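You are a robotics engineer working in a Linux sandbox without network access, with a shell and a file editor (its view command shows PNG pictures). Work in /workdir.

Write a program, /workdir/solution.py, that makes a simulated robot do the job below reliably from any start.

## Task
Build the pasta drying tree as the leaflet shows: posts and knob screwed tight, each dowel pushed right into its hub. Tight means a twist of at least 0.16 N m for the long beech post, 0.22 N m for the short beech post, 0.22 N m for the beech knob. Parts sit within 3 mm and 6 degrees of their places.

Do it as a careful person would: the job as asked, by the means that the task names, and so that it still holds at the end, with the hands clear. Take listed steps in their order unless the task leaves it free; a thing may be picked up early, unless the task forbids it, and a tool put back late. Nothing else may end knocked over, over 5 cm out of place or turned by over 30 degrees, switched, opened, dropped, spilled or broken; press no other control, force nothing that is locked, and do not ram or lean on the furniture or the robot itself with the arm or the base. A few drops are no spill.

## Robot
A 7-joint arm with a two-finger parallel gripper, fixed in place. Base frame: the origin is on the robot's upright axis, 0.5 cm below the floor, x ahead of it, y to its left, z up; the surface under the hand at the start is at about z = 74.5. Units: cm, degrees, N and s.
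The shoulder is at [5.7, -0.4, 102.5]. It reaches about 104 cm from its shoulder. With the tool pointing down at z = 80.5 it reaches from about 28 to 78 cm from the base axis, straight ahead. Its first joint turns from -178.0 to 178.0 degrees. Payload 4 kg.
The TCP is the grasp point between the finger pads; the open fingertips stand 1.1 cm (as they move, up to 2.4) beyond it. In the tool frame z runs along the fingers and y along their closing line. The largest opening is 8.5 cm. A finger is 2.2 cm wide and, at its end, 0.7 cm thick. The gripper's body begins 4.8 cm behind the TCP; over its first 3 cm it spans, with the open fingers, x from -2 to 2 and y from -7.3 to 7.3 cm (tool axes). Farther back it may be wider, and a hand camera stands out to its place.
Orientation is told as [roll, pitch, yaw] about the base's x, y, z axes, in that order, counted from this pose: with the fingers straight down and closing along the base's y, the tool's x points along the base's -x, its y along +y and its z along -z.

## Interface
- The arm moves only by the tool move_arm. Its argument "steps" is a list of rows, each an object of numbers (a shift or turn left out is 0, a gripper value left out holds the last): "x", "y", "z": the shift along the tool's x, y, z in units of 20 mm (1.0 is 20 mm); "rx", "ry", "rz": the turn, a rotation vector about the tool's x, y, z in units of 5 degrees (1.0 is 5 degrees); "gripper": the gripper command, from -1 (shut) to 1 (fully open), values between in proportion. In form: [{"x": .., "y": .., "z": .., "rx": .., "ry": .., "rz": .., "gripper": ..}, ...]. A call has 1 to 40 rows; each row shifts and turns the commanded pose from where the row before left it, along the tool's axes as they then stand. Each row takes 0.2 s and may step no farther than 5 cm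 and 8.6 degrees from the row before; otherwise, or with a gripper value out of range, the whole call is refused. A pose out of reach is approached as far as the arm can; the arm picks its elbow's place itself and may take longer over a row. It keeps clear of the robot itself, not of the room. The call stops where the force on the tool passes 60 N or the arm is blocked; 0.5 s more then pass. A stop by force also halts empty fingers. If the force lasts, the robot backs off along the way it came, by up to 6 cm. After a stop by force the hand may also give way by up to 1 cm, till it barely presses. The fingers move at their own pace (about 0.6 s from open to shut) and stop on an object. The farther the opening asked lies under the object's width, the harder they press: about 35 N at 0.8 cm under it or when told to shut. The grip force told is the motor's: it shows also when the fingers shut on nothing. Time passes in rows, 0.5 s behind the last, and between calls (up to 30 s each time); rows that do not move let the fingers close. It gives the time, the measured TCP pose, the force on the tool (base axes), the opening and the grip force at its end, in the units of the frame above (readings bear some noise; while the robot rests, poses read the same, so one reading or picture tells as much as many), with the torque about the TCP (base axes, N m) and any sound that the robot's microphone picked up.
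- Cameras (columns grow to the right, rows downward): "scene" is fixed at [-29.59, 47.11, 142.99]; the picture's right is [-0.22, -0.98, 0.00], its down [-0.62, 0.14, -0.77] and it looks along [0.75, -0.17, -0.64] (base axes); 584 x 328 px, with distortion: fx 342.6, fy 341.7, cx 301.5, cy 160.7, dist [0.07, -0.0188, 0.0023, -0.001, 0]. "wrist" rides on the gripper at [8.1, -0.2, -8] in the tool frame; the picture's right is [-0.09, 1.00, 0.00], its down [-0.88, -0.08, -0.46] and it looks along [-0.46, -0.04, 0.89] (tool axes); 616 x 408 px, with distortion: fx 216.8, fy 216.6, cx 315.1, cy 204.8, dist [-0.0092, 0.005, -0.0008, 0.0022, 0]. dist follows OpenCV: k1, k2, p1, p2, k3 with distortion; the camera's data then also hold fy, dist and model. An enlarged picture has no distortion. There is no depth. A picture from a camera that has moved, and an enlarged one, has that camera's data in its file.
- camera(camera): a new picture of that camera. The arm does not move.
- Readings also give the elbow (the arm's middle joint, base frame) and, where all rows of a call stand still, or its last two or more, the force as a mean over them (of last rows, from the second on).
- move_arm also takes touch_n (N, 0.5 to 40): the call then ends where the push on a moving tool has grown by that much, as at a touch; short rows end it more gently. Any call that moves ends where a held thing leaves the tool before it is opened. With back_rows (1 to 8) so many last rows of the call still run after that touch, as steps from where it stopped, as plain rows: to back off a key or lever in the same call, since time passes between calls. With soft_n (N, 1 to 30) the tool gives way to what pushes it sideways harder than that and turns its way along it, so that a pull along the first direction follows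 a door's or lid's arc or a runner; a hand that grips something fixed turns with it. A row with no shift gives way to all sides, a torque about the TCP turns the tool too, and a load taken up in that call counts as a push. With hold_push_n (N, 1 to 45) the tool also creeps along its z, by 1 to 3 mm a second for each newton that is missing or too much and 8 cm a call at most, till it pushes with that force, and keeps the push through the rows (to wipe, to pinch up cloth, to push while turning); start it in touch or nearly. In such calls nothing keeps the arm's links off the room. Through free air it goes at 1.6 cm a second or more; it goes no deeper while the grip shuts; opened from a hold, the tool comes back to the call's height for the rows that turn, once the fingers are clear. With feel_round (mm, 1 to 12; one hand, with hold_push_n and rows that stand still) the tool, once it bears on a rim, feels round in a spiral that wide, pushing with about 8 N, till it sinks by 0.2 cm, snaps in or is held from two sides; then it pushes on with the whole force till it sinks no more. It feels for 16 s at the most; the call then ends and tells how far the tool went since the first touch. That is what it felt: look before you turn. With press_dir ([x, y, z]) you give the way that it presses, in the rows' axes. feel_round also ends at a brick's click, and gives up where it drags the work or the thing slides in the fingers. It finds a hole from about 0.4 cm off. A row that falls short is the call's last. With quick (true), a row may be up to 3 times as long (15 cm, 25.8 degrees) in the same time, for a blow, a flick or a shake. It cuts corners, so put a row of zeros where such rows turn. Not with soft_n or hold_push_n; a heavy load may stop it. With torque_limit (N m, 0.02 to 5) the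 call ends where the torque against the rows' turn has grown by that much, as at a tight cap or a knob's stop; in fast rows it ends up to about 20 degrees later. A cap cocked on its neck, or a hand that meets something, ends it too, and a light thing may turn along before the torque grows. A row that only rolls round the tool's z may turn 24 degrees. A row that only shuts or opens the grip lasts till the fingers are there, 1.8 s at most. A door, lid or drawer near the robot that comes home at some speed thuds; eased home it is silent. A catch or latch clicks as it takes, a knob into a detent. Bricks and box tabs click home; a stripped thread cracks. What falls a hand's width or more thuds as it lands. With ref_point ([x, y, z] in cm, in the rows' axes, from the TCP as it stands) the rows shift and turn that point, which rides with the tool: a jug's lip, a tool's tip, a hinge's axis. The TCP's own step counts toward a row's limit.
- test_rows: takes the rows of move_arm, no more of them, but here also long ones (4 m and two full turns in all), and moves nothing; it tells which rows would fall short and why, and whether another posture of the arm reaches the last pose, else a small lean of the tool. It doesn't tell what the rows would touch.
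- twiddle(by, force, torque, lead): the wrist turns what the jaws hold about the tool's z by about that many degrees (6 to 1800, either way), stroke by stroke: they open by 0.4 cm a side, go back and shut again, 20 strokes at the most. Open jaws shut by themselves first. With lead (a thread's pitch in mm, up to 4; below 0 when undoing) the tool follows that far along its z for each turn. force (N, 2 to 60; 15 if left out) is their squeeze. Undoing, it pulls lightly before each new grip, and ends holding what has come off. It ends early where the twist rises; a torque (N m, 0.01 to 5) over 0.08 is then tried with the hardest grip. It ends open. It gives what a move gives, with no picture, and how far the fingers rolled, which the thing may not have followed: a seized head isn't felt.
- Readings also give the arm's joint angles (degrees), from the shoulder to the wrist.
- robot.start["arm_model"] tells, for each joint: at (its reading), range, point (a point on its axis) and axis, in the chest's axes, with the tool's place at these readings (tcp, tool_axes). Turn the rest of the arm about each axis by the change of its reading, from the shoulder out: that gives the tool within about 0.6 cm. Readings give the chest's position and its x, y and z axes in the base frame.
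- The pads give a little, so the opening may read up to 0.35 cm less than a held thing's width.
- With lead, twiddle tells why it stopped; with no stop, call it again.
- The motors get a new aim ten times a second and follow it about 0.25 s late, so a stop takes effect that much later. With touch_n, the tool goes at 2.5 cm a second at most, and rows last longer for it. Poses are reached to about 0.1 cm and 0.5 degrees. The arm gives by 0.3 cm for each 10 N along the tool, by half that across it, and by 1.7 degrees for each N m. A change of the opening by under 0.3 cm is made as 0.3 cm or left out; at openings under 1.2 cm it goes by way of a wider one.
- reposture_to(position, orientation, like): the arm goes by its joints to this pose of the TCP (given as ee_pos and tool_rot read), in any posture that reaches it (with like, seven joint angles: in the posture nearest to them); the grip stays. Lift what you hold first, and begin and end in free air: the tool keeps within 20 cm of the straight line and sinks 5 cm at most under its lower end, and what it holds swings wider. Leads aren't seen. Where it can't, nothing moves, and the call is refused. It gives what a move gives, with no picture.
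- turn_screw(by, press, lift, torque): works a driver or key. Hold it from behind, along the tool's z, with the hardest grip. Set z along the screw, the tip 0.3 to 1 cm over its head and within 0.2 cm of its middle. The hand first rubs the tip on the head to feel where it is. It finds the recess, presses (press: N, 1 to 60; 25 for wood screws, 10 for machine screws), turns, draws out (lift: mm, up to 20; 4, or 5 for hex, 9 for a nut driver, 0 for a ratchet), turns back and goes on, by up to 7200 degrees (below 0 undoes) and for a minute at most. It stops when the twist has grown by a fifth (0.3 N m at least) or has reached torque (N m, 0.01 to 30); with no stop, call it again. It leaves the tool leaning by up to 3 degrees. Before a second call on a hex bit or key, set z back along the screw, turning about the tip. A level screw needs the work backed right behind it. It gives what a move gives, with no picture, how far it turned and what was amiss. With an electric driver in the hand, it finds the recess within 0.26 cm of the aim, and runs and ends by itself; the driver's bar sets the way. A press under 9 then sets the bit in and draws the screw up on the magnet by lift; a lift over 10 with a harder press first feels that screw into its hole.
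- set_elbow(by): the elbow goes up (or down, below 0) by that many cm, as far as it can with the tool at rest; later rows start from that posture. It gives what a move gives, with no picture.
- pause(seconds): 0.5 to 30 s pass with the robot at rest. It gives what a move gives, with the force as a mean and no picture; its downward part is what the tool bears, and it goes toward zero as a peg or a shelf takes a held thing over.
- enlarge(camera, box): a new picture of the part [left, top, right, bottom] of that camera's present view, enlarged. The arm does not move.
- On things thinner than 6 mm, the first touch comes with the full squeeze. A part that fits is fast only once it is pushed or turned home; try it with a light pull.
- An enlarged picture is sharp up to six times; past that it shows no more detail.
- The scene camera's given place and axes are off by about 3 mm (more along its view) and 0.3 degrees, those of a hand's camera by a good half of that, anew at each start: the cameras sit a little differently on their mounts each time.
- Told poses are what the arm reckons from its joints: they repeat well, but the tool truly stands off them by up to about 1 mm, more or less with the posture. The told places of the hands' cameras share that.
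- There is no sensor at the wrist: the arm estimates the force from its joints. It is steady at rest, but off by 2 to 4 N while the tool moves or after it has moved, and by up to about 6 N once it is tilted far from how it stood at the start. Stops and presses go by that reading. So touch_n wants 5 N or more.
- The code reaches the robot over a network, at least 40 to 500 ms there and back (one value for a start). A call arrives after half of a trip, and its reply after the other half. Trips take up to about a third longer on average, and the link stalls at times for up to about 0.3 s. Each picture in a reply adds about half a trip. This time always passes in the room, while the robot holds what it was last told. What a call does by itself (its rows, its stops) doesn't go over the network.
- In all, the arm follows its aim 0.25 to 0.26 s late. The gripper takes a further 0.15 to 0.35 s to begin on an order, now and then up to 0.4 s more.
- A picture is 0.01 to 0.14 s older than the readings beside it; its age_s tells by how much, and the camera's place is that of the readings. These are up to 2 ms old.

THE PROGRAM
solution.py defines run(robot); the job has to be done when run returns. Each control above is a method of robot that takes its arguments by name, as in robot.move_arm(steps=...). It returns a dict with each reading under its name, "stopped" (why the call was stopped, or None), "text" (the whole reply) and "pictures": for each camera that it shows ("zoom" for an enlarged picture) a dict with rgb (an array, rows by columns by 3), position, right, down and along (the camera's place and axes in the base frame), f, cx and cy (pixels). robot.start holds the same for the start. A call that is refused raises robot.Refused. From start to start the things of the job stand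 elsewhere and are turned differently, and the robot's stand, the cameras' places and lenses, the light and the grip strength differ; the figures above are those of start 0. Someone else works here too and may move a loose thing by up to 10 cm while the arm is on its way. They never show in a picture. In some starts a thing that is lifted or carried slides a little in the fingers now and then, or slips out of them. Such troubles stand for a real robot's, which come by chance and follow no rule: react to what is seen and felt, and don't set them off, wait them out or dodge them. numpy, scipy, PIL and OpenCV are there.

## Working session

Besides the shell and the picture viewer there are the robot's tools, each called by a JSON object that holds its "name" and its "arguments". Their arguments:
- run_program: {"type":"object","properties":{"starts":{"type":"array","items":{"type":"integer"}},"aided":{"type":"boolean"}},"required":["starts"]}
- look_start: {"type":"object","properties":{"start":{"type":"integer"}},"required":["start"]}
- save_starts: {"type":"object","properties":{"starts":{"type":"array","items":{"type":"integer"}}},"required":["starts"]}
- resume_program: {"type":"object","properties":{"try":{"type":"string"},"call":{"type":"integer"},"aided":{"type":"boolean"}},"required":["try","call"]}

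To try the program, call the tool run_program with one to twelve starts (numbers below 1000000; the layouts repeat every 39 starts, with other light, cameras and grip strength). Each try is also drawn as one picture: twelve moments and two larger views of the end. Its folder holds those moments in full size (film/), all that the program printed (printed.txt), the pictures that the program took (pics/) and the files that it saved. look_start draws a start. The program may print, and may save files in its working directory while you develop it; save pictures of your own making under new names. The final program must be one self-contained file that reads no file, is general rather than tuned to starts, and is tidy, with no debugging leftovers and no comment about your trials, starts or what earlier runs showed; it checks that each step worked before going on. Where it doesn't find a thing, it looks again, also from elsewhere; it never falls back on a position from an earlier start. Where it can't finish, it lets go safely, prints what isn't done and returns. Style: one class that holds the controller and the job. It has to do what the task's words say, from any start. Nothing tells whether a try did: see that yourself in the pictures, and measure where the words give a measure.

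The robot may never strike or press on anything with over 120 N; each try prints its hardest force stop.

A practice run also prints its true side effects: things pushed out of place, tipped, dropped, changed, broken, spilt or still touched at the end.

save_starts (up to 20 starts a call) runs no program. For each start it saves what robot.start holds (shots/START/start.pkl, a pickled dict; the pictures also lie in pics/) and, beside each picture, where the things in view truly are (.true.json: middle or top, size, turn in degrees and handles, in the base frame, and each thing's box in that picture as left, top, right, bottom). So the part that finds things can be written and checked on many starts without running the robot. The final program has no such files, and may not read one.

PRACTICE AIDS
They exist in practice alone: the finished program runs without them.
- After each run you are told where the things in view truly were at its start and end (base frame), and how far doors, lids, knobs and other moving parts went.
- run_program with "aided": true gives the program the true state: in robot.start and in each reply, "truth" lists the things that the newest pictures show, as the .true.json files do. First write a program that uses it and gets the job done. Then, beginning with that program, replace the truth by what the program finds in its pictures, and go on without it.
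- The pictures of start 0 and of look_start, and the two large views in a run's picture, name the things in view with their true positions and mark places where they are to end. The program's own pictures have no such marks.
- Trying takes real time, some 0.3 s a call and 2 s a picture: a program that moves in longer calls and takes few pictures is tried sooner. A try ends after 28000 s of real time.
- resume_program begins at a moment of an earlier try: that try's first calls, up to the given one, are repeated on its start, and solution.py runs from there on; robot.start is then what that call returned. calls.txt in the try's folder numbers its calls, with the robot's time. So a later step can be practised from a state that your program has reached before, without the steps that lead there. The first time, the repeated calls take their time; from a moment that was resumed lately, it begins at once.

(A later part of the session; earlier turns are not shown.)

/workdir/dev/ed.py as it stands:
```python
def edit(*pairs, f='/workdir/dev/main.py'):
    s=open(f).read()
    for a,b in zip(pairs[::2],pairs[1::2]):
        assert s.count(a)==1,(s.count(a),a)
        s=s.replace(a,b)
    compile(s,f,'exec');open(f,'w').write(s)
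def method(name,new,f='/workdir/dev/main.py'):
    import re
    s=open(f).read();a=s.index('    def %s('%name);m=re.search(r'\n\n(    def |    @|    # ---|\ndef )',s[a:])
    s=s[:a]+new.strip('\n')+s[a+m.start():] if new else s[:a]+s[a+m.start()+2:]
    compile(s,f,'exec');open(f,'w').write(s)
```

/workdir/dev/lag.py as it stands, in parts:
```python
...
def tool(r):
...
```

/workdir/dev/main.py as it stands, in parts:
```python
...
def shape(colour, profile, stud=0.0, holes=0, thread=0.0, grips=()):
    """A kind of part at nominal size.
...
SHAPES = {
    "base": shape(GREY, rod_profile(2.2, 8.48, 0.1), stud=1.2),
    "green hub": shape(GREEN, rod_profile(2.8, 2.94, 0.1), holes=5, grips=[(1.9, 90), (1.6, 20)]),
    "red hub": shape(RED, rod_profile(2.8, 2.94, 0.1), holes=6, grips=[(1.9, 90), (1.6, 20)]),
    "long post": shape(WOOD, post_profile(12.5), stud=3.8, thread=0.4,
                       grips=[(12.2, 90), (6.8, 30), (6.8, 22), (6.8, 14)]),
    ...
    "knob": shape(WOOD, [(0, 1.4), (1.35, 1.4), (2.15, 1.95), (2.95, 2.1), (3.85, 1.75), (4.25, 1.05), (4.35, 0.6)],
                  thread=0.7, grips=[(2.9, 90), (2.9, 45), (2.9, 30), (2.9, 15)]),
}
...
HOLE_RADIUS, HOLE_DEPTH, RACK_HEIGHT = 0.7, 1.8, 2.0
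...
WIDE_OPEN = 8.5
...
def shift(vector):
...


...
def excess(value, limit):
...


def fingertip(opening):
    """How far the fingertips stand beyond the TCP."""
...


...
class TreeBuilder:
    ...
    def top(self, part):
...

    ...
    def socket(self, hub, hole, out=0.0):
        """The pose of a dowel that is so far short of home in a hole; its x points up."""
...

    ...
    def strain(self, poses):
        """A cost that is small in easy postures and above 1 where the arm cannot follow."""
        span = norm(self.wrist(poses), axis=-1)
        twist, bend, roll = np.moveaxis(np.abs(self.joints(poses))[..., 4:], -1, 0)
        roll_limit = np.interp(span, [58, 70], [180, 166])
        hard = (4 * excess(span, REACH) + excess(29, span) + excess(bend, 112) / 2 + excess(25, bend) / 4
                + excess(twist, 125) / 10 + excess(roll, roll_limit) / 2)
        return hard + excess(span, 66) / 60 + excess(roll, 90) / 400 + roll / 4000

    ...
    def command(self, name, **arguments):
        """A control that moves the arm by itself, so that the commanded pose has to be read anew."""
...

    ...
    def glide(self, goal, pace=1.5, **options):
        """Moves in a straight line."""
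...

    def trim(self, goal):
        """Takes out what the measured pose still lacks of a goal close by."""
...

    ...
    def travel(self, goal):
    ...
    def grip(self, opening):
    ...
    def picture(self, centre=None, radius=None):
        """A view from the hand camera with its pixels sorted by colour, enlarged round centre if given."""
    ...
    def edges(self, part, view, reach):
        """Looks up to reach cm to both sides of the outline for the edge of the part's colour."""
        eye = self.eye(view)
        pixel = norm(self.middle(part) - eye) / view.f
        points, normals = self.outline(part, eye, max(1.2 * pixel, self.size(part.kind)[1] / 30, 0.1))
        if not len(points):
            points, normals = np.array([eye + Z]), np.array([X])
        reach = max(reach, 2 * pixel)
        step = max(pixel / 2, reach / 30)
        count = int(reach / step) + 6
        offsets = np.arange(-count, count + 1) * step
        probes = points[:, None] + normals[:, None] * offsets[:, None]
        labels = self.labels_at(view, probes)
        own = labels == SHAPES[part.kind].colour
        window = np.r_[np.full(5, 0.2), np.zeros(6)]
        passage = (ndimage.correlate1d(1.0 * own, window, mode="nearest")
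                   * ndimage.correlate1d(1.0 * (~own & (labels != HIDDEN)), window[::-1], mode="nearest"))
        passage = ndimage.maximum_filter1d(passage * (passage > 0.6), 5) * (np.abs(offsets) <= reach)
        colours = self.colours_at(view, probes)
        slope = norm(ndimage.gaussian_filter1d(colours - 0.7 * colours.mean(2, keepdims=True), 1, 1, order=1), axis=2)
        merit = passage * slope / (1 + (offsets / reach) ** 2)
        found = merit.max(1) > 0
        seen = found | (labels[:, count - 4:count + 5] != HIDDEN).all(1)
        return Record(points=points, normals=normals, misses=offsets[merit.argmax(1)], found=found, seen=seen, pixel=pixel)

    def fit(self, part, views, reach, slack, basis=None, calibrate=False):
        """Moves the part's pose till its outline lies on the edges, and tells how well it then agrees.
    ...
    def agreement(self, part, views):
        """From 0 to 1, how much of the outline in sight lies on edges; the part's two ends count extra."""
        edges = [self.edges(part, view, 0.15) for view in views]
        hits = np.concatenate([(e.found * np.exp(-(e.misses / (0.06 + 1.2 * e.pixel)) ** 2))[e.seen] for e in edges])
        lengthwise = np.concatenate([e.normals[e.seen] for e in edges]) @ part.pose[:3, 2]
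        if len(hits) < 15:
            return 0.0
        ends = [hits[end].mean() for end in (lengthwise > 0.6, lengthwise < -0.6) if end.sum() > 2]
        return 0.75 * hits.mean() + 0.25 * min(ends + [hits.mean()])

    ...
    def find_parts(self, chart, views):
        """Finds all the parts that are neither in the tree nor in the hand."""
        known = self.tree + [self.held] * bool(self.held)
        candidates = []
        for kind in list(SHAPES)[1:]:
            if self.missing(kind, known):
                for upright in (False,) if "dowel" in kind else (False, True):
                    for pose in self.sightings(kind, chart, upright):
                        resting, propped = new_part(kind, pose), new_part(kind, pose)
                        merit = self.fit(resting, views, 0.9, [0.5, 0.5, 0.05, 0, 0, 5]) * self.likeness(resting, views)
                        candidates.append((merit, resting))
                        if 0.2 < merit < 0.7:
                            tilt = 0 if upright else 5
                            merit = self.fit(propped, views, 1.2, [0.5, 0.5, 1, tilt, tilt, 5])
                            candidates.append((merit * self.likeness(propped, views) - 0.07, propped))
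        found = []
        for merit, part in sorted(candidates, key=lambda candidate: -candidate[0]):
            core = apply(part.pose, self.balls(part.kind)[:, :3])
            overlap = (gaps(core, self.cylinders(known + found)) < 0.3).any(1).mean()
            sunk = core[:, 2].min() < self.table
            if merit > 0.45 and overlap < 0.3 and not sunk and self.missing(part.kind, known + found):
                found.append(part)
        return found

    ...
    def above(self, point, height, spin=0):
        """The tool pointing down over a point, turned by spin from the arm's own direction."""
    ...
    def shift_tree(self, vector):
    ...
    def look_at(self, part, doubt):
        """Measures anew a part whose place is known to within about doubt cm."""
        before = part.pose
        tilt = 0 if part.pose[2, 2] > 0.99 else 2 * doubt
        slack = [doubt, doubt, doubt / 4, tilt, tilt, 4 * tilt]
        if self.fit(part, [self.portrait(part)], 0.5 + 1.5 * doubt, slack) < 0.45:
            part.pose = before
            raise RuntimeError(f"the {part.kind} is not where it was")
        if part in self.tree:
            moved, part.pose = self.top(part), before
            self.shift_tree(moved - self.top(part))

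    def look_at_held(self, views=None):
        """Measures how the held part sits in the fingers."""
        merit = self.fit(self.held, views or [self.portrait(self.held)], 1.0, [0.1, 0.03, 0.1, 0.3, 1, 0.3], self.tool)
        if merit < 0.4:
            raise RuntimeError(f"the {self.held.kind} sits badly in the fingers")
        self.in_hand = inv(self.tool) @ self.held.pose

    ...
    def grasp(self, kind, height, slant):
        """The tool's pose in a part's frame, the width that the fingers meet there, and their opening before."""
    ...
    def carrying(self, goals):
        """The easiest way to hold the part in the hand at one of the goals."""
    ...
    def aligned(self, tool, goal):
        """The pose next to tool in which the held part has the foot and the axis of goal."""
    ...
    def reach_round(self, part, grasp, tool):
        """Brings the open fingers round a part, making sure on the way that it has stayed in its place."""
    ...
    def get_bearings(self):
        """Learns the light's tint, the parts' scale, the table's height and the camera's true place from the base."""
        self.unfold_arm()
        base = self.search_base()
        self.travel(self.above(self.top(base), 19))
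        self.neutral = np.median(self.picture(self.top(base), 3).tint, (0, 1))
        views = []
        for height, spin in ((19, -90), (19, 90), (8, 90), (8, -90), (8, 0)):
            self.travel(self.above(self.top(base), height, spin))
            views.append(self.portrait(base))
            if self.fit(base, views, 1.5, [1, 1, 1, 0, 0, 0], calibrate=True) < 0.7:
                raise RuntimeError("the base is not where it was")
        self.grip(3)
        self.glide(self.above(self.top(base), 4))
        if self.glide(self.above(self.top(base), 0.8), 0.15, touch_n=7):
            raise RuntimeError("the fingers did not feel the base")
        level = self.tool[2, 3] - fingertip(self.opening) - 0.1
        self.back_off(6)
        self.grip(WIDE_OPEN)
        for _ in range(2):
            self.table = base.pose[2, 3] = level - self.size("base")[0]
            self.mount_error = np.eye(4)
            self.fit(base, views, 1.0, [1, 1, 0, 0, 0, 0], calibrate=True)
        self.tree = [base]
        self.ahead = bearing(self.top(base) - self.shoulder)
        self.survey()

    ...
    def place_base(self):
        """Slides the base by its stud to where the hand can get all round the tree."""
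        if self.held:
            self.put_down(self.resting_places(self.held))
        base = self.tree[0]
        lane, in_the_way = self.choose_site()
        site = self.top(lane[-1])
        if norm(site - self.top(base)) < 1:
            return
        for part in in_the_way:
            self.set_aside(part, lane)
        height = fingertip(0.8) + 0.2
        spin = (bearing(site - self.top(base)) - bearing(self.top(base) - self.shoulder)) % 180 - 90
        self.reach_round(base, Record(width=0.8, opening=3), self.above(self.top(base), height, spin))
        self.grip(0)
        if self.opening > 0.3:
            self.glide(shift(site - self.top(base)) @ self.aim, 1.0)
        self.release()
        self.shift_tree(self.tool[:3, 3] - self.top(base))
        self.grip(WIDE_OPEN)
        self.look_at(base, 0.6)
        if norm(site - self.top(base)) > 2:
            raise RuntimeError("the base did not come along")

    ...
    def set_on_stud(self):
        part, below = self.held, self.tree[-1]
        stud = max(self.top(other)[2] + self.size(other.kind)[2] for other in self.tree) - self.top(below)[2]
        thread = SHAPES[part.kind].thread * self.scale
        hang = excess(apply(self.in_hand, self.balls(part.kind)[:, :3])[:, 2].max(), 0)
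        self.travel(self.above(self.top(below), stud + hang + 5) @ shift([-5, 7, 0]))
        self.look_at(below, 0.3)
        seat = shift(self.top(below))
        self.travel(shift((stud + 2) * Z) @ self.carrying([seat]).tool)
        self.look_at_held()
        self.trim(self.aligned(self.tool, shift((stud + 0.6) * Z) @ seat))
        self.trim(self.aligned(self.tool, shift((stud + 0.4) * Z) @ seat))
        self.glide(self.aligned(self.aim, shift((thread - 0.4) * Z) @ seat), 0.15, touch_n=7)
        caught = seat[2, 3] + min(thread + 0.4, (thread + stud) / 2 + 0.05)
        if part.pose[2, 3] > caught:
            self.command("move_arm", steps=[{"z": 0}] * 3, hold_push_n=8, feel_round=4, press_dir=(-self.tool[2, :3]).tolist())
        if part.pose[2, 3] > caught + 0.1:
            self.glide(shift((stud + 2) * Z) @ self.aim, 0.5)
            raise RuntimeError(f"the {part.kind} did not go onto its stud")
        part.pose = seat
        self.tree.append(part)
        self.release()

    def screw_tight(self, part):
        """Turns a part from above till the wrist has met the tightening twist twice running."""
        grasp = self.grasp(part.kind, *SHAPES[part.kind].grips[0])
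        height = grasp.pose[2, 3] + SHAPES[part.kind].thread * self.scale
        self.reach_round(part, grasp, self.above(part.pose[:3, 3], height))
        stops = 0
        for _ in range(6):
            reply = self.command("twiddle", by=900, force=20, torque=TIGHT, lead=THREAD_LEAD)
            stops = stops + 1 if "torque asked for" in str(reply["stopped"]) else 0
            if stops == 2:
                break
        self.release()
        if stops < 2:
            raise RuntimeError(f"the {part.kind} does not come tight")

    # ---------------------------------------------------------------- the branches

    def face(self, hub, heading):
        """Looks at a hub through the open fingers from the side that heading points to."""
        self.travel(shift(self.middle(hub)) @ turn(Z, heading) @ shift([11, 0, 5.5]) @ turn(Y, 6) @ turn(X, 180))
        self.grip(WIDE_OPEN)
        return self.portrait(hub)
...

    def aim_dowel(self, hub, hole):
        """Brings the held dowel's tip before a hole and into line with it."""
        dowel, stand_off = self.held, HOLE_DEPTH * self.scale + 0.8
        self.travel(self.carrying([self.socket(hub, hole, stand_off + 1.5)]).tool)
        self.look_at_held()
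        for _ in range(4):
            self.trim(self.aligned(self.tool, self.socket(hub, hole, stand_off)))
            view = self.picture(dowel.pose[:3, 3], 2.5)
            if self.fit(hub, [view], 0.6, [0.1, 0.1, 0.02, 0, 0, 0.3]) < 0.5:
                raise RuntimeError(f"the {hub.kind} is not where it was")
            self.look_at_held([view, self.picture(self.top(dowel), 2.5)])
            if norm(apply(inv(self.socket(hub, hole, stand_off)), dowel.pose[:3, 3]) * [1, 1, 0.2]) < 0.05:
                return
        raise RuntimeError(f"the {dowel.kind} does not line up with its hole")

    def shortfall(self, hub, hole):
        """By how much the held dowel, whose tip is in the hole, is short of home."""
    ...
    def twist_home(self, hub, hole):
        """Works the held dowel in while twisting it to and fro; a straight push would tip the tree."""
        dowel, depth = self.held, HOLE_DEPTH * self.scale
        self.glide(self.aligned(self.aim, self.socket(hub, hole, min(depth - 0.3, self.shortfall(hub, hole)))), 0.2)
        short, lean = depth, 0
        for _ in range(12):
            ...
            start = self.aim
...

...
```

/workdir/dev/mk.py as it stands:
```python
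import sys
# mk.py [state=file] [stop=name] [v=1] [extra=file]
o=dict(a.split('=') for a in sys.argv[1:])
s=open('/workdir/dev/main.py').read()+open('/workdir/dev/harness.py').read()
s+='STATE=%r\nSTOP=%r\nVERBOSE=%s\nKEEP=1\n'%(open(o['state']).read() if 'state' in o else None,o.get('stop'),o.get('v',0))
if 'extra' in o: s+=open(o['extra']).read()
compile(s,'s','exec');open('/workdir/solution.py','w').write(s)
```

```bash
cd /workdir
ls runs/022*/state_stack_knob*; for k in 30 24 4 3; do echo "--$k"; grep . runs/022_start$k/printed.txt | sed '/add_branch/,$d' | grep "Trouble\|SET\|heard\|left\|felt\|slow" | cut -c1-150; grep -o "rolled: [0-9]*" runs/022_start$k/printed.txt | cut -c8- | tr '\n' ' '; done; echo; grep . runs/022_start24/printed.txt | sed -n '/add_branch/,$p' | cut -c1-150 | head -32
```

```text
runs/022_start24/state_stack_knob_188.b64
runs/022_start3/state_stack_knob_195.b64
runs/022_start30/state_stack_knob_199.b64
runs/022_start4/state_stack_knob_213.b64
--30
   #79 t163 SET long post [-0.03 -0.05  0.3 ] F [1.9, 0.3, -0.4]
   #110 t311 SET green hub [0.07 0.06 0.15] F [2.3, -0.8, -1.1]
   #130 t352 SET short post [-0.03  0.01  0.38] F [2.6, 0.4, -2.2]
   #162 t514 SET red hub [0.04 0.07 0.19] F [1.3, 0.4, 0.6]
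   #183 t563 SET knob [0.06 0.   0.9 ] F [4.7, -3.5, 7.2]
 900  69  1  900  69  1  900  750  579  1 --24
   #67 t170 SET long post [-0.02 -0.    0.36] F [2.8, 0.4, -3.0]
   #100 t340 SET green hub [0.04 0.04 0.16] F [1.0, -1.4, 1.2]
   #120 t381 SET short post [-0.11 -0.03  0.36] F [4.9, 0.6, 0.0]
   #151 t549 SET red hub [0.01 0.03 0.23] F [1.8, 1.3, 1.1]
   #172 t604 SET knob [-0.02  0.47  0.96] F [3.3, -8.5, 8.3]
 900  95  2  900  120  2  900  740  322  1 --4
   #79 t166 SET long post [-0.   -0.07  0.38] F [2.4, -4.7, 2.1]
   #110 t341 SET green hub [ 0.07 -0.02  0.11] F [-1.2, -1.9, 1.3]
   #143 t402 SET short post [-0.01 -0.    0.33] F [1.8, -3.1, 3.7]
   #175 t586 SET red hub [ 0.03 -0.    0.13] F [-1.6, 0.5, 2.8]
   #196 t636 SET knob [0.03 0.06 0.92] F [0.8, -2.4, 5.2]
 900  352  1  900  352  2  900  563  700  360  1 --3
Trouble: the base did not come along.
   #74 t161 SET long post [-0.02 -0.01  0.4 ] F [-2.9, 1.6, -2.6]
   #105 t334 SET green hub [-0.   -0.06  0.13] F [1.3, 0.1, -0.6]
   #125 t371 SET short post [ 0.04 -0.08  0.37] F [-2.9, 1.4, -0.8]
   #157 t552 SET red hub [ 0.03 -0.04  0.12] F [-1.2, -0.1, 0.2]
   #178 t608 SET knob [-0.02  0.05  1.01] F [-0.7, 0.3, 8.4]
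 900  259  1  900  259  0  880  720  720  244  0 
== add_branch_shortdowel_greenhub_0 call 188 t 812 real 695
   #189 t814 set_elbow [ 44.44  29.36 112.98] F [ 2. -0.  1.] q [  49   25   21   61   -9   97 -133] ['out of reach, approached as far as the arm can:
   #196 t832 fit green hub 0.92 d [0.03 0.   0.09] [0. 0. 0.] ERR [ 0.04 -0.06  0.06] tilt 0/0.0
   #196 t832 fit green hub 0.93 d [ 0. -0. -0.] [0.  0.  0.7] ERR [ 0.04 -0.06  0.05] tilt 0/0.0 yaw 0.5
   #196 t832 plan short dowel [21.3 49.6 76.7] ('cost 0.48', 0, [64, 49, 0, 85, -18, 50, -18])
   #198 t836 fit short dowel 0.58 d [-0.06  0.07 -0.05] [ 0.2 -0.3 -0.4] ERR [ 0.02 -0.05 -0.03] tilt 90/89.7
   #202 t845 fit short dowel 0.49 d [-0.03  0.05 -0.01] [ 0.  -0.  -0.2] ERR [-0.   -0.01 -0.04] tilt 90/89.6
   #204 t849 took short dowel 1.2 1.21 34.9
   #207 t859 fit short dowel 0.61 d [-0.31  0.02 -0.85] [-0.  -5.6 -0.4] ERR [0.03 0.04 0.19] tilt 90/95.7
   #209 t862 fit green hub 0.95 d [-0.02 -0.02 -0.  ] [ 0.   0.  -0.1] ERR [ 0.01 -0.09  0.05] tilt 0/0.0 yaw 0.5
   #210 t862 fit short dowel 0.57 d [ 0.    0.04 -0.59] [-0.1 -2.5 -0.2] ERR [0.04 0.03 0.54] tilt 95/92.7
   #212 t864 fit green hub 0.95 d [0.02 0.   0.  ] [ 0.   0.  -0.1] ERR [ 0.04 -0.09  0.05] tilt 0/0.0 yaw 0.4
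   #213 t864 fit short dowel 0.56 d [ 0.    0.05 -0.66] [-0.1 -3.5 -0.3] ERR [0.09 0.07 0.85] tilt 98/93.5
   #214 t867 trim off [-0.03 -0.09 -0.07] [-0.2  0.3  0. ]
   #215 t867 fit green hub 0.95 d [-0.05 -0.02 -0.  ] [ 0.   0.  -0.1] ERR [-0.01 -0.1   0.05] tilt 0/0.0 yaw 0.3
   #216 t867 fit short dowel 0.38 d [ 0.02 -0.02 -0.35] [-0.  -1.7  0.1] ERR [0.08 0.12 1.04] tilt 102/91.4
Trouble: the short dowel sits badly in the fingers.
   #223 t886 fit base 0.21 d [0.67 2.04 0.  ] [0. 0. 0.] ERR [16.47 32.81 -0.03] tilt 0/0.0 S 1.006/1.012
   #223 t886 fit base 0.18 d [1.46 0.68 0.  ] [0. 0. 0.] ERR [41.56 11.96 -0.03] tilt 0/0.0 S 1.006/1.012
   #223 t886 fit base 0.07 d [ 3.36 -2.79  0.  ] [0. 0. 0.] ERR [20.96 58.89 -0.03] tilt 0/0.0 S 1.006/1.012
   #223 t886 fit base 0.07 d [1.17 0.17 0.  ] [0. 0. 0.] ERR [19.37 39.35 -0.03] tilt 0/0.0 S 1.006/1.012
   #223 t886 survey 10 missing {}
   #226 t904 fit short dowel 0.60 d [ 0.01 -0.35  0.24] [0.  1.5 1.9] ERR [0.19 0.01 0.69] tilt 101/88.2
   #227 t906 trim off [-0.08 -0.14  0.04] [-0.1 -0.  -0. ]
   #228 t906 fit green hub 0.95 d [ 0.03  0.   -0.  ] [ 0.  0. -0.] ERR [ 0.02 -0.1   0.05] tilt 0/0.0 yaw 0.3
   #229 t906 fit short dowel 0.55 d [-0.    0.08 -0.65] [-0.  -3.9 -0.4] ERR [0.24 0.01 0.98] tilt 100/94.0
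   #231 t909 fit green hub 0.95 d [-0.01 -0.01 -0.  ] [ 0.   0.  -0.1] ERR [ 0.01 -0.11  0.05] tilt 0/0.0 yaw 0.2
   #232 t909 fit short dowel 0.39 d [ 0.05 -0.12 -0.37] [-0.  -1.7  0.6] ERR [ 0.31 -0.06  1.21] tilt 104/91.6
Trouble: the short dowel sits badly in the fingers.
   #238 t926 set_elbow [ 52.78  27.1  115.71] F [ 2. -0.  0.] q [ 11  18 -29  70  12  73  -8] ['out of reach, approached as far as the arm can: row 1'
   #240 t928 fit base 0.16 d [0.45 1.31 0.  ] [0. 0. 0.] ERR [16.24 31.78 -0.03] tilt 0/0.0 S 1.006/1.012
   #240 t928 fit base 0.16 d [0.84 1.16 0.  ] [0. 0. 0.] ERR [42.44 12.13 -0.03] tilt 0/0.0 S 1.006/1.012
```

```bash
cd /workdir && D=runs/022_start24; python - <<'E'
import cv2,numpy as np,glob
D='/workdir/runs/022_start24/'
r=lambda n:cv2.imread(glob.glob(D+'o%s*'%n)[0])
a=np.hstack([r(198),r(202),r(207)]);b=np.hstack([r(210),r('169')])
w=min(a.shape[1],b.shape[1]);cv2.imwrite('/workdir/view/a.png',cv2.resize(np.vstack([a[:,:w],b[:,:w]]),None,fx=.85,fy=.85,interpolation=cv2.INTER_AREA))
E
grep . $D/printed.txt | sed -n '/stack_knob/,/add_branch/p' | cut -c1-330;  grep . runs/022_start3/printed.txt | sed -n '/place_base/,/stack_long/p' | cut -c1-170 | head -5;  grep . runs/022_start3/printed.txt | sed -n '/stack_knob/,/add_branch/p' | grep "move_arm\|twiddle" | cut -c1-300
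```

```text
== stack_knob call 156 t 556 real 439
   #156 t556 plan knob [30.8 36.7 76.8] ('cost 0.05', 0, [56, 40, 0, 107, 0, 33, -1])
   #158 t561 fit knob 0.96 d [0.05 0.07 0.03] [0. 0. 0.] 
   #160 t565 trim off [ 0.08 -0.02  0.09] [ 0.2 -0.  -0.4]
   #162 t569 fit knob 0.97 d [-0.07 -0.03 -0.  ] [0. 0. 0.] 
   #164 t573 took knob 4.17 4.21 34.2
   #166 t578 fit red hub 0.99 d [ 0.01 -0.03  0.14] [0. 0. 0.] ERR [ 0.01 -0.06 -0.04] tilt 0/0.0
   #168 t581 fit knob 0.57 d [-0.01 -0.03 -0.06] [ 0.  -0.5  0. ] 
   #171 t587 move_arm [ 44.6   29.24 106.72] F [ 4. -2.  0.] q [44 23 12 73 -5 83  2] ["stopped in row 7: the force on the tool changed by as much as was asked; the commanded pose now lies on the row's line, as far along as the tool got"]
   #172 t604 move_arm [ 44.51  29.78 106.45] F [ 3. -8.  8.] q [45 24 11 73 -4 83  1] []
   #172 t604 SET knob [-0.02  0.47  0.96] F [3.3, -8.5, 8.3]
   #175 t610 at [ 44.3  29.6 114.5] off [ 0.19 -0.36  0.5 ] [ 0.5 -0.1 -0.1] q [43 24 10 57 -5 99  3] [37 24  0 57 -1 99  0]
   #177 t612 fit knob 0.95 d [0.   0.08 0.99] [0. 0. 0.] 
   #179 t614 fit knob 0.96 d [-0.01  0.01  0.96] [0. 0. 0.] 
   #183 t689 twiddle [ 44.38  29.4  106.03] F [2. 1. 0.] q [  61   27   40   74  -18   86 -165] ['fingers rolled: 900.0', 'strokes: 6']
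   #184 t754 twiddle [ 44.39  29.31 105.94] F [ 2. -0.  3.] q [  72   33   62   74  -29   90 -175] ['fingers rolled: 740.0', 'strokes: 5']
   #185 t795 twiddle [ 44.36  29.36 105.94] F [3. 0. 2.] q [  59   26   36   74  -16   85 -120] ['fingers rolled: 322.0', 'strokes: 4', 'stopped: the twist at the wrist rose to the torque asked for']
   #186 t808 twiddle [ 44.33  29.4  106.  ] F [ 2. -0.  1.] q [  59   26   37   74  -16   85 -127] ['fingers rolled: 1.0', 'strokes: 2', 'stopped: the twist at the wrist rose to the torque asked for']
== add_branch_shortdowel_greenhub_0 call 188 t 812 real 695
== place_base call 30 t 59 real 51
   #32 t72 fit base 1.00 d [-0.    0.   -0.02] [0. 0. 0.] ERR [ 0.06 -0.05 -0.11] tilt 0/0.0 S 1.035/1.035
   #37 t82 move_arm [43.69  4.92 78.71] F [ 6. -3. -1.] q [  2  34  -8 118   9  28  58] ['stopped in row 5: the force on the tool passed its limit at 60 N (the readings a
   #41 t87 fit base 1.00 d [ 0.28 -0.05 -0.01] [0. 0. 0.] ERR [-0.    0.03 -0.1 ] tilt 0/0.0 S 1.035/1.035
Trouble: the base did not come along.
   #177 t590 move_arm [ 44.96   4.32 107.58] F [1. 0. 2.] q [-12 -15 -24 130  20  21 -34] ["stopped in row 8: the force on the tool changed by as much as was asked; the commanded pose now lies on the row's line, as far along as the tool got"]
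   #178 t608 move_arm [ 44.93   4.31 107.56] F [-1.  0.  8.] q [-10 -15 -21 130  18  20 -30] []
   #189 t688 twiddle [ 45.93   4.15 106.18] F [-1.  2. -1.] q [  18   12   15   90   -3   78 -157] ['fingers rolled: 880.0', 'strokes: 6']
   #190 t748 twiddle [ 45.94   4.26 106.06] F [-2.  0. -1.] q [  20   13   18   89   -4   78 -156] ['fingers rolled: 720.0', 'strokes: 5']
   #191 t809 twiddle [ 45.98   4.2  105.86] F [-1.  0. -0.] q [  21   13   19   90   -4   77 -157] ['fingers rolled: 720.0', 'strokes: 5']
   #192 t848 twiddle [ 45.89   4.17 105.81] F [-0.  2.  0.] q [ 4 13 -4 90  2 77  3] ['fingers rolled: 244.0', 'strokes: 4', 'stopped: the twist at the wrist rose to the torque asked for']
   #193 t860 twiddle [ 45.9    4.17 105.85] F [ 0.  1. -0.] q [ 4 13 -4 90  2 77 -1] ['fingers rolled: 0.0', 'strokes: 2', 'stopped: the twist at the wrist rose to the torque asked for']Traceback (most recent call last):
  File "<stdin>", line 4, in <module>
  File "<stdin>", line 3, in <lambda>
IndexError: list index out of range
```

View /workdir/view/a.png

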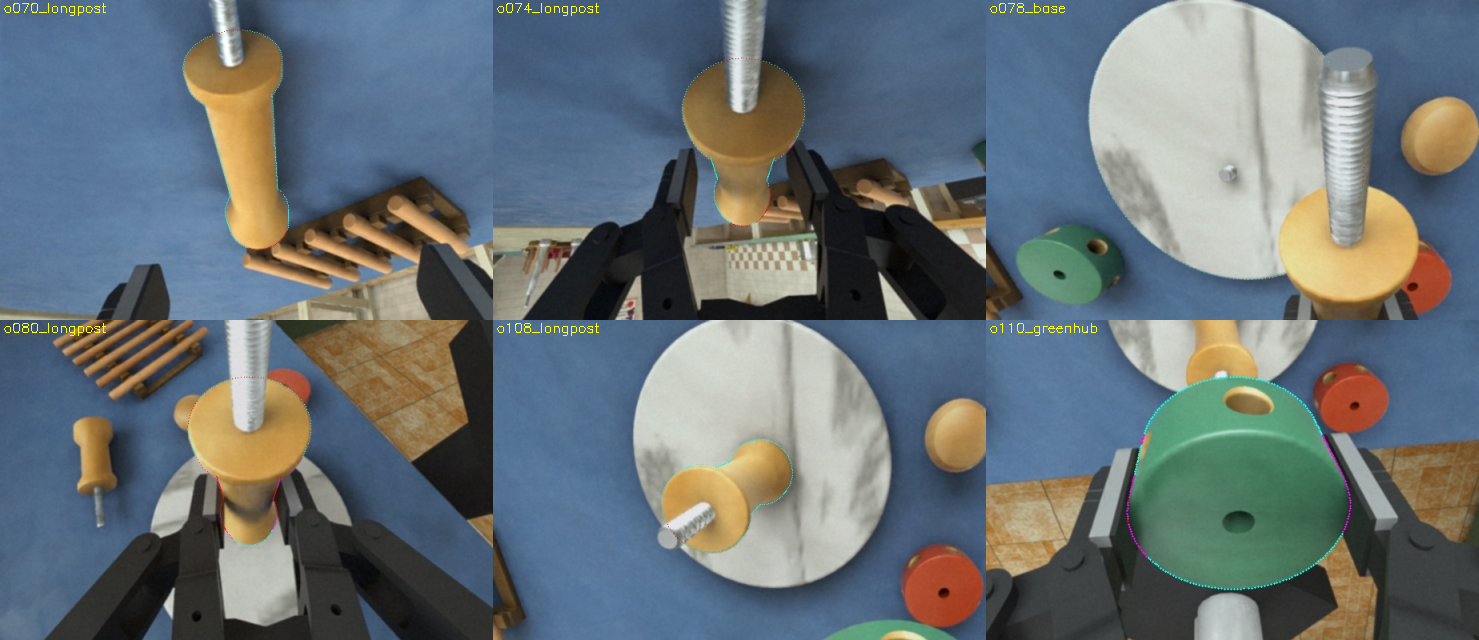

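```bash
cd /workdir && cat > dev/ov.py <<'E'
import cv2,numpy as np,glob,sys
# ov.py run scale n n run2: n ...   -> view/a.png (panels of 3)
sc=float(sys.argv[1]);ims=[]
for a in sys.argv[2:]:
    if 'start' in a: D='/workdir/runs/%s/'%a;continue
    for f in sorted(glob.glob(D+'o%03d*'%int(a))):
        im=cv2.imread(f);n=round(im.shape[1]/616)
        for p in np.array_split(im,n,1):
            p=cv2.resize(p,(int(616*sc),int(400*sc)),interpolation=cv2.INTER_AREA);cv2.putText(p,a,(3,14),0,.5,(0,255,255));ims.append(p)
while len(ims)>3 and len(ims)%3: ims.append(ims[0]*0)
cv2.imwrite('/workdir/view/a.png',np.vstack([np.hstack(ims[i:i+3]) for i in range(0,len(ims),3)]))
E
python dev/ov.py .85 022_start24 198 202 207 210 168
```

```text
(no output)
```

View /workdir/view/a.png

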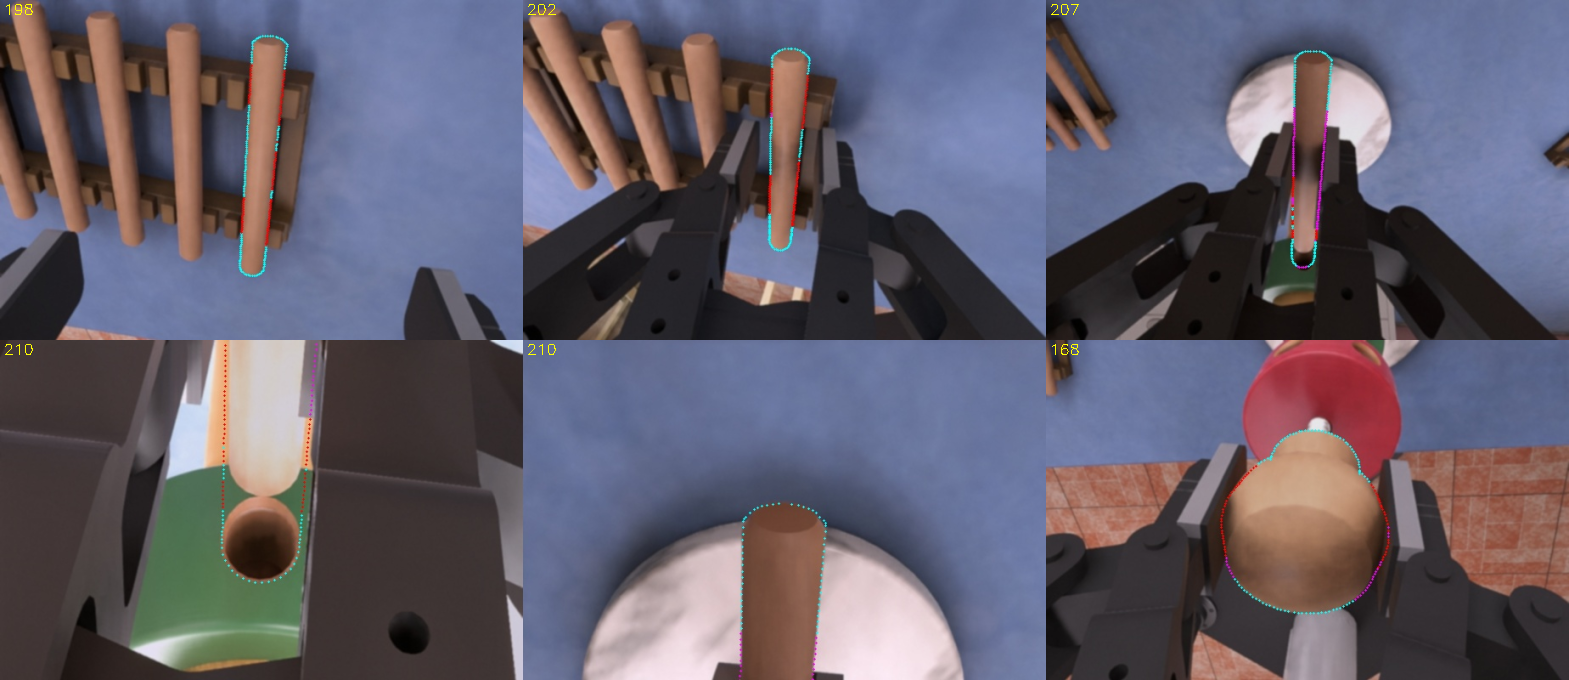

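```bash
cd /workdir && for k in 30 24 4 3; do grep "fit base" runs/022_start$k/printed.txt | sed -n 8p | cut -c1-150; done; python - <<'E'
import sys;sys.path.insert(0,'dev');from ed import *
edit('''        if self.glide(self.above(self.top(base), 0.8), 0.15, touch_n=7):
            raise RuntimeError("the fingers did not feel the base")
        level = self.tool[2, 3] - fingertip(self.opening) - 0.1
''','''        if self.glide(self.above(self.top(base), 0.8), 0.15, touch_n=7):
            raise RuntimeError("the fingers did not feel the base")
        self.command("move_arm", steps=[{"z": 0}] * 6, hold_push_n=8)
        level = self.tool[2, 3] - fingertip(self.opening)
''',
'fingertip(0.8) + 0.2','fingertip(0.8) + 0.3',
'self.glide(shift(site - self.top(base)) @ self.aim, 1.0)','self.glide(shift(site - self.top(base)) @ self.aim, 0.5, touch_n=25)',
'excess(25, bend) / 4','excess(8, bend) / 4','return hard + excess(span, 66) / 60 +','return hard + excess(span, 66) / 60 + excess(25, bend) / 100 +',
'for _ in range(6):\n            reply','for _ in range(8):\n            reply',
'''        caught = seat[2, 3] + min(thread + 0.4, (thread + stud) / 2 + 0.05)
''','''        caught = seat[2, 3] + thread + 0.45
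''','thread=0.7, grips','thread=0.85, grips',
'''        return Record(points=points, normals=normals, misses=offsets[merit.argmax(1)], found=found, seen=seen, pixel=pixel)
''','''        return Record(points=points, normals=normals, misses=offsets[merit.argmax(1)], found=found, seen=seen,
                      blended=own[:, count - 4:count + 5].all(1), pixel=pixel)
''',
'''        hits = np.concatenate([(e.found * np.exp(-(e.misses / (0.06 + 1.2 * e.pixel)) ** 2))[e.seen] for e in edges])
''','''        hits = np.concatenate([np.where(e.blended, 0.5, e.found * np.exp(-(e.misses / (0.06 + 1.2 * e.pixel)) ** 2))[e.seen]
                               for e in edges])
''',
'if 0.2 < merit < 0.7:','if 0.25 < merit < 0.75:','if merit > 0.45 and overlap','if merit > 0.55 and overlap',
'0.5 + 1.5 * doubt, slack) < 0.45','0.5 + 1.5 * doubt, slack) < 0.55','if merit < 0.4:','if merit < 0.5:',
'''            moved, part.pose = self.top(part), before
            self.shift_tree(moved - self.top(part))
''','''            measured = part.pose
            self.shift_tree((measured - before)[:3, 3])
            part.pose = measured
''',
'''        part.pose = seat
        self.tree.append(part)''','''        part.pose = shift(thread * Z) @ seat
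        self.tree.append(part)''',
'''        height = grasp.pose[2, 3] + SHAPES[part.kind].thread * self.scale
        self.reach_round(part, grasp, self.above(part.pose[:3, 3], height))
''','''        self.reach_round(part, grasp, self.above(part.pose[:3, 3], grasp.pose[2, 3]))
''',
'''            raise RuntimeError(f"the {part.kind} does not come tight")
''','''            raise RuntimeError(f"the {part.kind} does not come tight")
        seat = self.top(self.tree[-2])
        part.pose = shift(seat)
        self.grip(WIDE_OPEN)
        self.look_at(part, 0.4)
        if part.pose[2, 3] > seat[2] + 0.3:
            raise RuntimeError(f"the {part.kind} has not come down onto its seat")
''')
method('aim_dowel','''
    def aim_dowel(self, hub, hole):
        """Brings the held dowel's tip before a hole and into line with it."""
        dowel, depth = self.held, HOLE_DEPTH * self.scale
        stand_off = self.socket(hub, hole, depth + 2.4)
        # Beside the hole the tip shows against the hub's plain colour.
        self.travel(self.carrying([stand_off @ shift([1.2, 1.55 * self.scale, 0])]).tool)
        self.look_at_held([self.picture(dowel.pose[:3, 3], 2.5), self.picture(self.top(dowel), 3)])
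        self.trim(self.aligned(self.tool, stand_off))
        if self.fit(hub, [self.picture(self.socket(hub, hole, depth)[:3, 3], 2.5)], 0.6, [0.1, 0.1, 0.02, 0, 0, 0.3]) < 0.6:
            raise RuntimeError(f"the {hub.kind} is not where it was")
        for gap in (0.5, 0.2):
            self.trim(self.aligned(self.tool, self.socket(hub, hole, depth + gap)))
''')
edit('min(depth - 0.3, self.shortfall(hub, hole))','depth - 0.3')
E
python dev/mk.py state=runs/022_start24/state_stack_knob_188.b64 stop=add_branch_shortdowel_greenhub_1
```

```text
   #21 t44 fit base 0.98 d [-0.  0.  0.] [0. 0. 0.] ERR [ 0.    0.09 -0.12] tilt 0/0.0 S 0.926/0.929
   #22 t61 fit base 0.98 d [-0. -0.  0.] [0. 0. 0.] ERR [ 0.03 -0.01 -0.03] tilt 0/0.0 S 1.006/1.012
   #21 t44 fit base 0.98 d [0. 0. 0.] [0. 0. 0.] ERR [-0.03 -0.05 -0.03] tilt 0/0.0 S 0.949/0.947
   #15 t28 fit base 0.99 d [-0.01 -0.01 -0.27] [0. 0. 0.] ERR [ 0.05 -0.05 -0.  ] tilt 0/0.0 S 1.033/1.035
```

{"name": "resume_program", "arguments": {"try": "022_start24", "call": 188, "aided": true}}

```text
start 24: the program ran to its end; ended at 1061 s after 111 calls; force stops 0; side effects: none; picture: runs/023_start24/film.png
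truly, at the start (base frame, cm): marble base middle [53.1, 39.6, 76.4], turned -67.0 degrees; green hub middle [30.0, 26.7, 76.1], turned -44.0 degrees; short dowel middle [14.2, 60.5, 76.7], turned -57.0 degrees; short dowel middle [16.0, 57.8, 76.7], turned -57.0 degrees; short dowel middle [17.7, 55.1, 76.7], turned -57.0 degrees; short dowel middle [19.5, 52.4, 76.7], turned -57.0 degrees; short dowel middle [21.2, 49.7, 76.7], turned -57.0 degrees; red hub middle [55.3, 20.1, 76.1], turned -24.0 degrees; long dowel middle [58.5, 10.3, 76.7], turned -37.0 degrees; long dowel middle [61.2, 8.2, 76.7], turned -37.0 degrees; long dowel middle [63.7, 6.4, 76.7], turned -37.0 degrees; long dowel middle [66.4, 4.3, 76.7], turned -37.0 degrees; long dowel middle [68.8, 2.5, 76.7], turned -37.0 degrees; long dowel middle [71.4, 0.6, 76.7], turned -37.0 degrees; long beech post middle [38.9, 50.4, 76.5], turned -114.0 degrees; short beech post middle [64.6, 24.3, 76.4], turned -45.0 degrees
truly, at the end (base frame, cm): marble base middle [44.4, 29.3, 76.4], turned -77.0 degrees; green hub middle [44.4, 29.3, 90.9], turned -60.0 degrees; short dowel middle [14.2, 60.5, 76.7], turned -57.0 degrees; short dowel middle [16.0, 57.7, 76.7], turned -57.0 degrees; short dowel middle [17.7, 55.1, 76.7], turned -56.0 degrees; short dowel middle [51.3, 30.6, 91.0], turned -79.0 degrees; short dowel middle [39.7, 24.1, 91.0], turned 138.0 degrees; red hub middle [44.4, 29.3, 101.4], turned 0.0 degrees; long dowel middle [58.5, 10.3, 76.7], turned -37.0 degrees; long dowel middle [61.2, 8.2, 76.7], turned -37.0 degrees; long dowel middle [63.7, 6.4, 76.7], turned -37.0 degrees; long dowel middle [66.4, 4.3, 76.7], turned -37.0 degrees; long dowel middle [68.8, 2.5, 76.7], turned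 -37.0 degrees; long dowel middle [71.4, 0.6, 76.7], turned -37.0 degrees; long beech post middle [44.4, 29.3, 85.1], turned 38.0 degrees; short beech post middle [44.4, 29.3, 98.1], turned 8.0 degrees
```

```bash
cd /workdir && cat > dev/lg.sh <<'E'
# lg.sh run [width]: log without the per-cycle fits
grep . /workdir/runs/$1/printed.txt | awk '{if($0 ~ /SHORT/){p=""} if(p!="")print p; p=$0} END{print p}' | sed 's/  */ /g; s/\[ /[/g; s/ \]/]/g; s/ \[0\. 0\. 0\.\]//; s/ tilt 0\/0.0//; s/; the commanded.*//; s/the force on the tool changed by as much as was asked/touch/' | cut -c1-${2:-150}
E
sh dev/lg.sh 023_start24 | head -62
```

```text
== add_branch_shortdowel_greenhub_0 call 188 t 0 real 0
 #189 t813 set_elbow [44.42 29.36 112.99] F [2. -1. 1.] q [49 25 22 61 -9 97 -133] ['out of reach, approached as far as the arm can: row 1']
 #196 t832 fit green hub 0.92 d [0.03 0.02 0.1] ERR [0.03 -0.04 0.06]
 #196 t832 fit green hub 0.92 d [0. -0. -0.] [0. 0. 0.5] ERR [0.03 -0.04 0.06] yaw 0.4
 #196 t832 plan short dowel [21.3 49.6 76.7] ('cost 0.48', 0, [64, 49, 0, 85, -18, 50, -18])
 #198 t836 fit short dowel 0.74 d [-0.07 0.09 -0.05] [0.2 -0.3 -0.4] ERR [0.01 -0.04 -0.03] tilt 90/89.7
 #202 t845 fit short dowel 0.73 d [-0.02 0.02 -0.01] [0. -0. -0.2] ERR [-0. -0.03 -0.04] tilt 90/89.6
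 #204 t849 took short dowel 1.2 1.21 35.2
 #208 t859 fit short dowel 0.85 d [-0.1 -0.04 -0.07] [0.1 -0.3 -0.] ERR [0.07 0.04 -0.02] tilt 90/90.3
 #210 t862 fit green hub 0.92 d [-0.03 -0.02 -0.01] [0. 0. -0.] ERR [-0. -0.07 0.05] yaw 0.4
 #215 t872 SHORT 1.57 pos [-0.17 -0.01 1.22] F [0.9 -2.3 3.5] true 1.42
 #217 t877 SHORT 1.35 pos [-0.15 0.03 1.] F [-1.9 -2.7 0.7] true 1.21
 #219 t882 SHORT 1.06 pos [-0.07 0.01 0.91] F [1.9 -5.2 4.1] true 1.07
 #221 t886 SHORT 0.96 pos [-0.13 0.06 0.66] F [1.3 -5.2 6.] true 0.79
 #223 t891 SHORT 0.68 pos [-0.1 0.06 0.44] F [0.8 -4.5 3.1] true 0.57
 #225 t896 SHORT 0.33 pos [-0.04 0.05 0.26] F [-0.1 -4.4 1.7] true 0.43
 #227 t900 SHORT 0.10 pos [-0.05 0.07 -0.03] F [-0.2 -5.2 4.1] true 0.15
 #229 t905 SHORT -0.09 pos [-0.03 0.04 -0.25] F [-2. -6.8 3.4] true 0.01
 #231 t910 SHORT -0.20 pos [0. 0.08 -0.31] F [-0. -5.2 3.8] true 0.08
 #233 t914 SHORT -0.18 pos [0.08 0.1 -0.42] F [0.8 -4. 2.6] true 0.09
 #239 t924 fit green hub 0.84 d [-0.03 0. 0.01] [0. 0. -0.] ERR [-0.04 -0.06 0.06] yaw 0.3
 #240 t924 fit short dowel 0.53 d [10.03 0.71 4.76] [4.4 -63.5 -0.3] ERR [-1.68 -1.33 4.82] tilt 91/153.4
 #240 t924 GAP 5.26 true 0.01
Trouble: the short dowel is not right in.
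 #247 t940 fit base 0.97 d [0.08 -0.07 0.] ERR [-0.03 0.01 -0.03] S 1.006/1.012
 #247 t940 survey 10 missing {}
 #250 t954 fit green hub 0.80 d [0.02 0.03 0.01] [0. 0. -0.8] ERR [-0.02 -0.04 0.07] yaw -0.5
 #251 t954 fit short dowel 0.65 d [0.05 -0.01 -0.86] [0.6 0.2 -0.] ERR [0.2 0.27 0.04] tilt 91/89.8
 #251 t954 GAP -0.36 true 0.01
== add_branch_shortdowel_greenhub_1 call 251 t 954 real 168
 #251 t954 plan short dowel [19.5 52.3 76.7] ('cost 0.30', 0, [67, 51, 0, 81, -18, 52, -21])
 #254 t966 fit short dowel 0.83 d [-0.01 -0.01 -0.03] [0.1 -0.1 0.1] ERR [-0.05 0.02 -0.04] tilt 90/89.8
 #256 t970 trim off [0.07 0.06 0.1] [0. -0. -0.]
 #258 t974 fit short dowel 0.78 d [-0.02 -0.01 -0.01] [0. -0. -0.] ERR [-0.08 0.01 -0.05] tilt 90/89.8
 #260 t978 took short dowel 1.2 1.21 35.0
 #263 t985 fit short dowel 0.87 d [-0.02 -0.04 -0.07] [0. -0.2 -0.] ERR [-0.08 0.06 -0.04] tilt 90/90.0
 #265 t989 fit green hub 0.80 d [0.07 0.03 -0.01] ERR [0.05 -0. 0.06] yaw -0.5
 #266 t991 trim off [-0. -0.08 -0.11] [0.1 -0.1 -0.]
 #270 t999 SHORT 1.35 pos [-0.08 0.02 1.27] F [0.6 0.7 7.7] true 1.42
 #272 t1003 SHORT 1.08 pos [-0.07 -0. 0.94] F [-0. 1.5 6.8] true 1.11
 #274 t1008 SHORT 0.63 pos [-0.03 0. 0.61] F [1.4 -1.1 7.7] true 0.72
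 #276 t1012 SHORT 0.21 pos [-0.03 -0. 0.21] F [1.4 0.1 9.7] true 0.40
 #278 t1017 SHORT -0.05 pos [0.03 -0.02 -0.15] F [0.8 2.1 9.1] true 0.11
 #280 t1021 SHORT -0.12 pos [0.06 0.04 -0.29] F [0.4 1. 10.9] true 0.09
 #282 t1026 SHORT -0.15 pos [0.06 0.06 -0.29] F [-0.5 0.1 10.] true 0.09
 #288 t1035 fit green hub 0.84 d [0.01 -0.09 0.] [0. 0. 0.1] ERR [0.07 0.01 0.06] yaw -0.3
 #289 t1035 fit short dowel 0.51 d [10.5 0.79 4.44] [4.6 -64. -0.7] ERR [1.68 0. 5.27] tilt 91/153.9
 #289 t1035 GAP 4.94 true 0.09
Trouble: the short dowel is not right in.
 #296 t1048 fit base 0.94 d [0.11 -0.12 0.] ERR [0. 0.06 -0.03] S 1.006/1.012
 #296 t1048 survey 9 missing {}
 #298 t1060 fit green hub 0.83 d [0. 0.01 0.] [0. 0. -0.5] ERR [0.07 0.02 0.06] yaw -0.8
 #299 t1060 fit short dowel 0.73 d [0.01 -0.03 -0.59] [-0.2 0.2 -0.] ERR [-0.12 0.04 -0.] tilt 91/89.8
 #299 t1060 GAP -0.09 true 0.09
END calls 299 t 1060 real 288 mount [0.06 0.12 -0.22] [-0.09 -0. -0.01] [0.1 0.02]
```

```bash
cd /workdir && python dev/ov.py .7 023_start24 240 251 208 210 215 233
```

```text
(no output)
```

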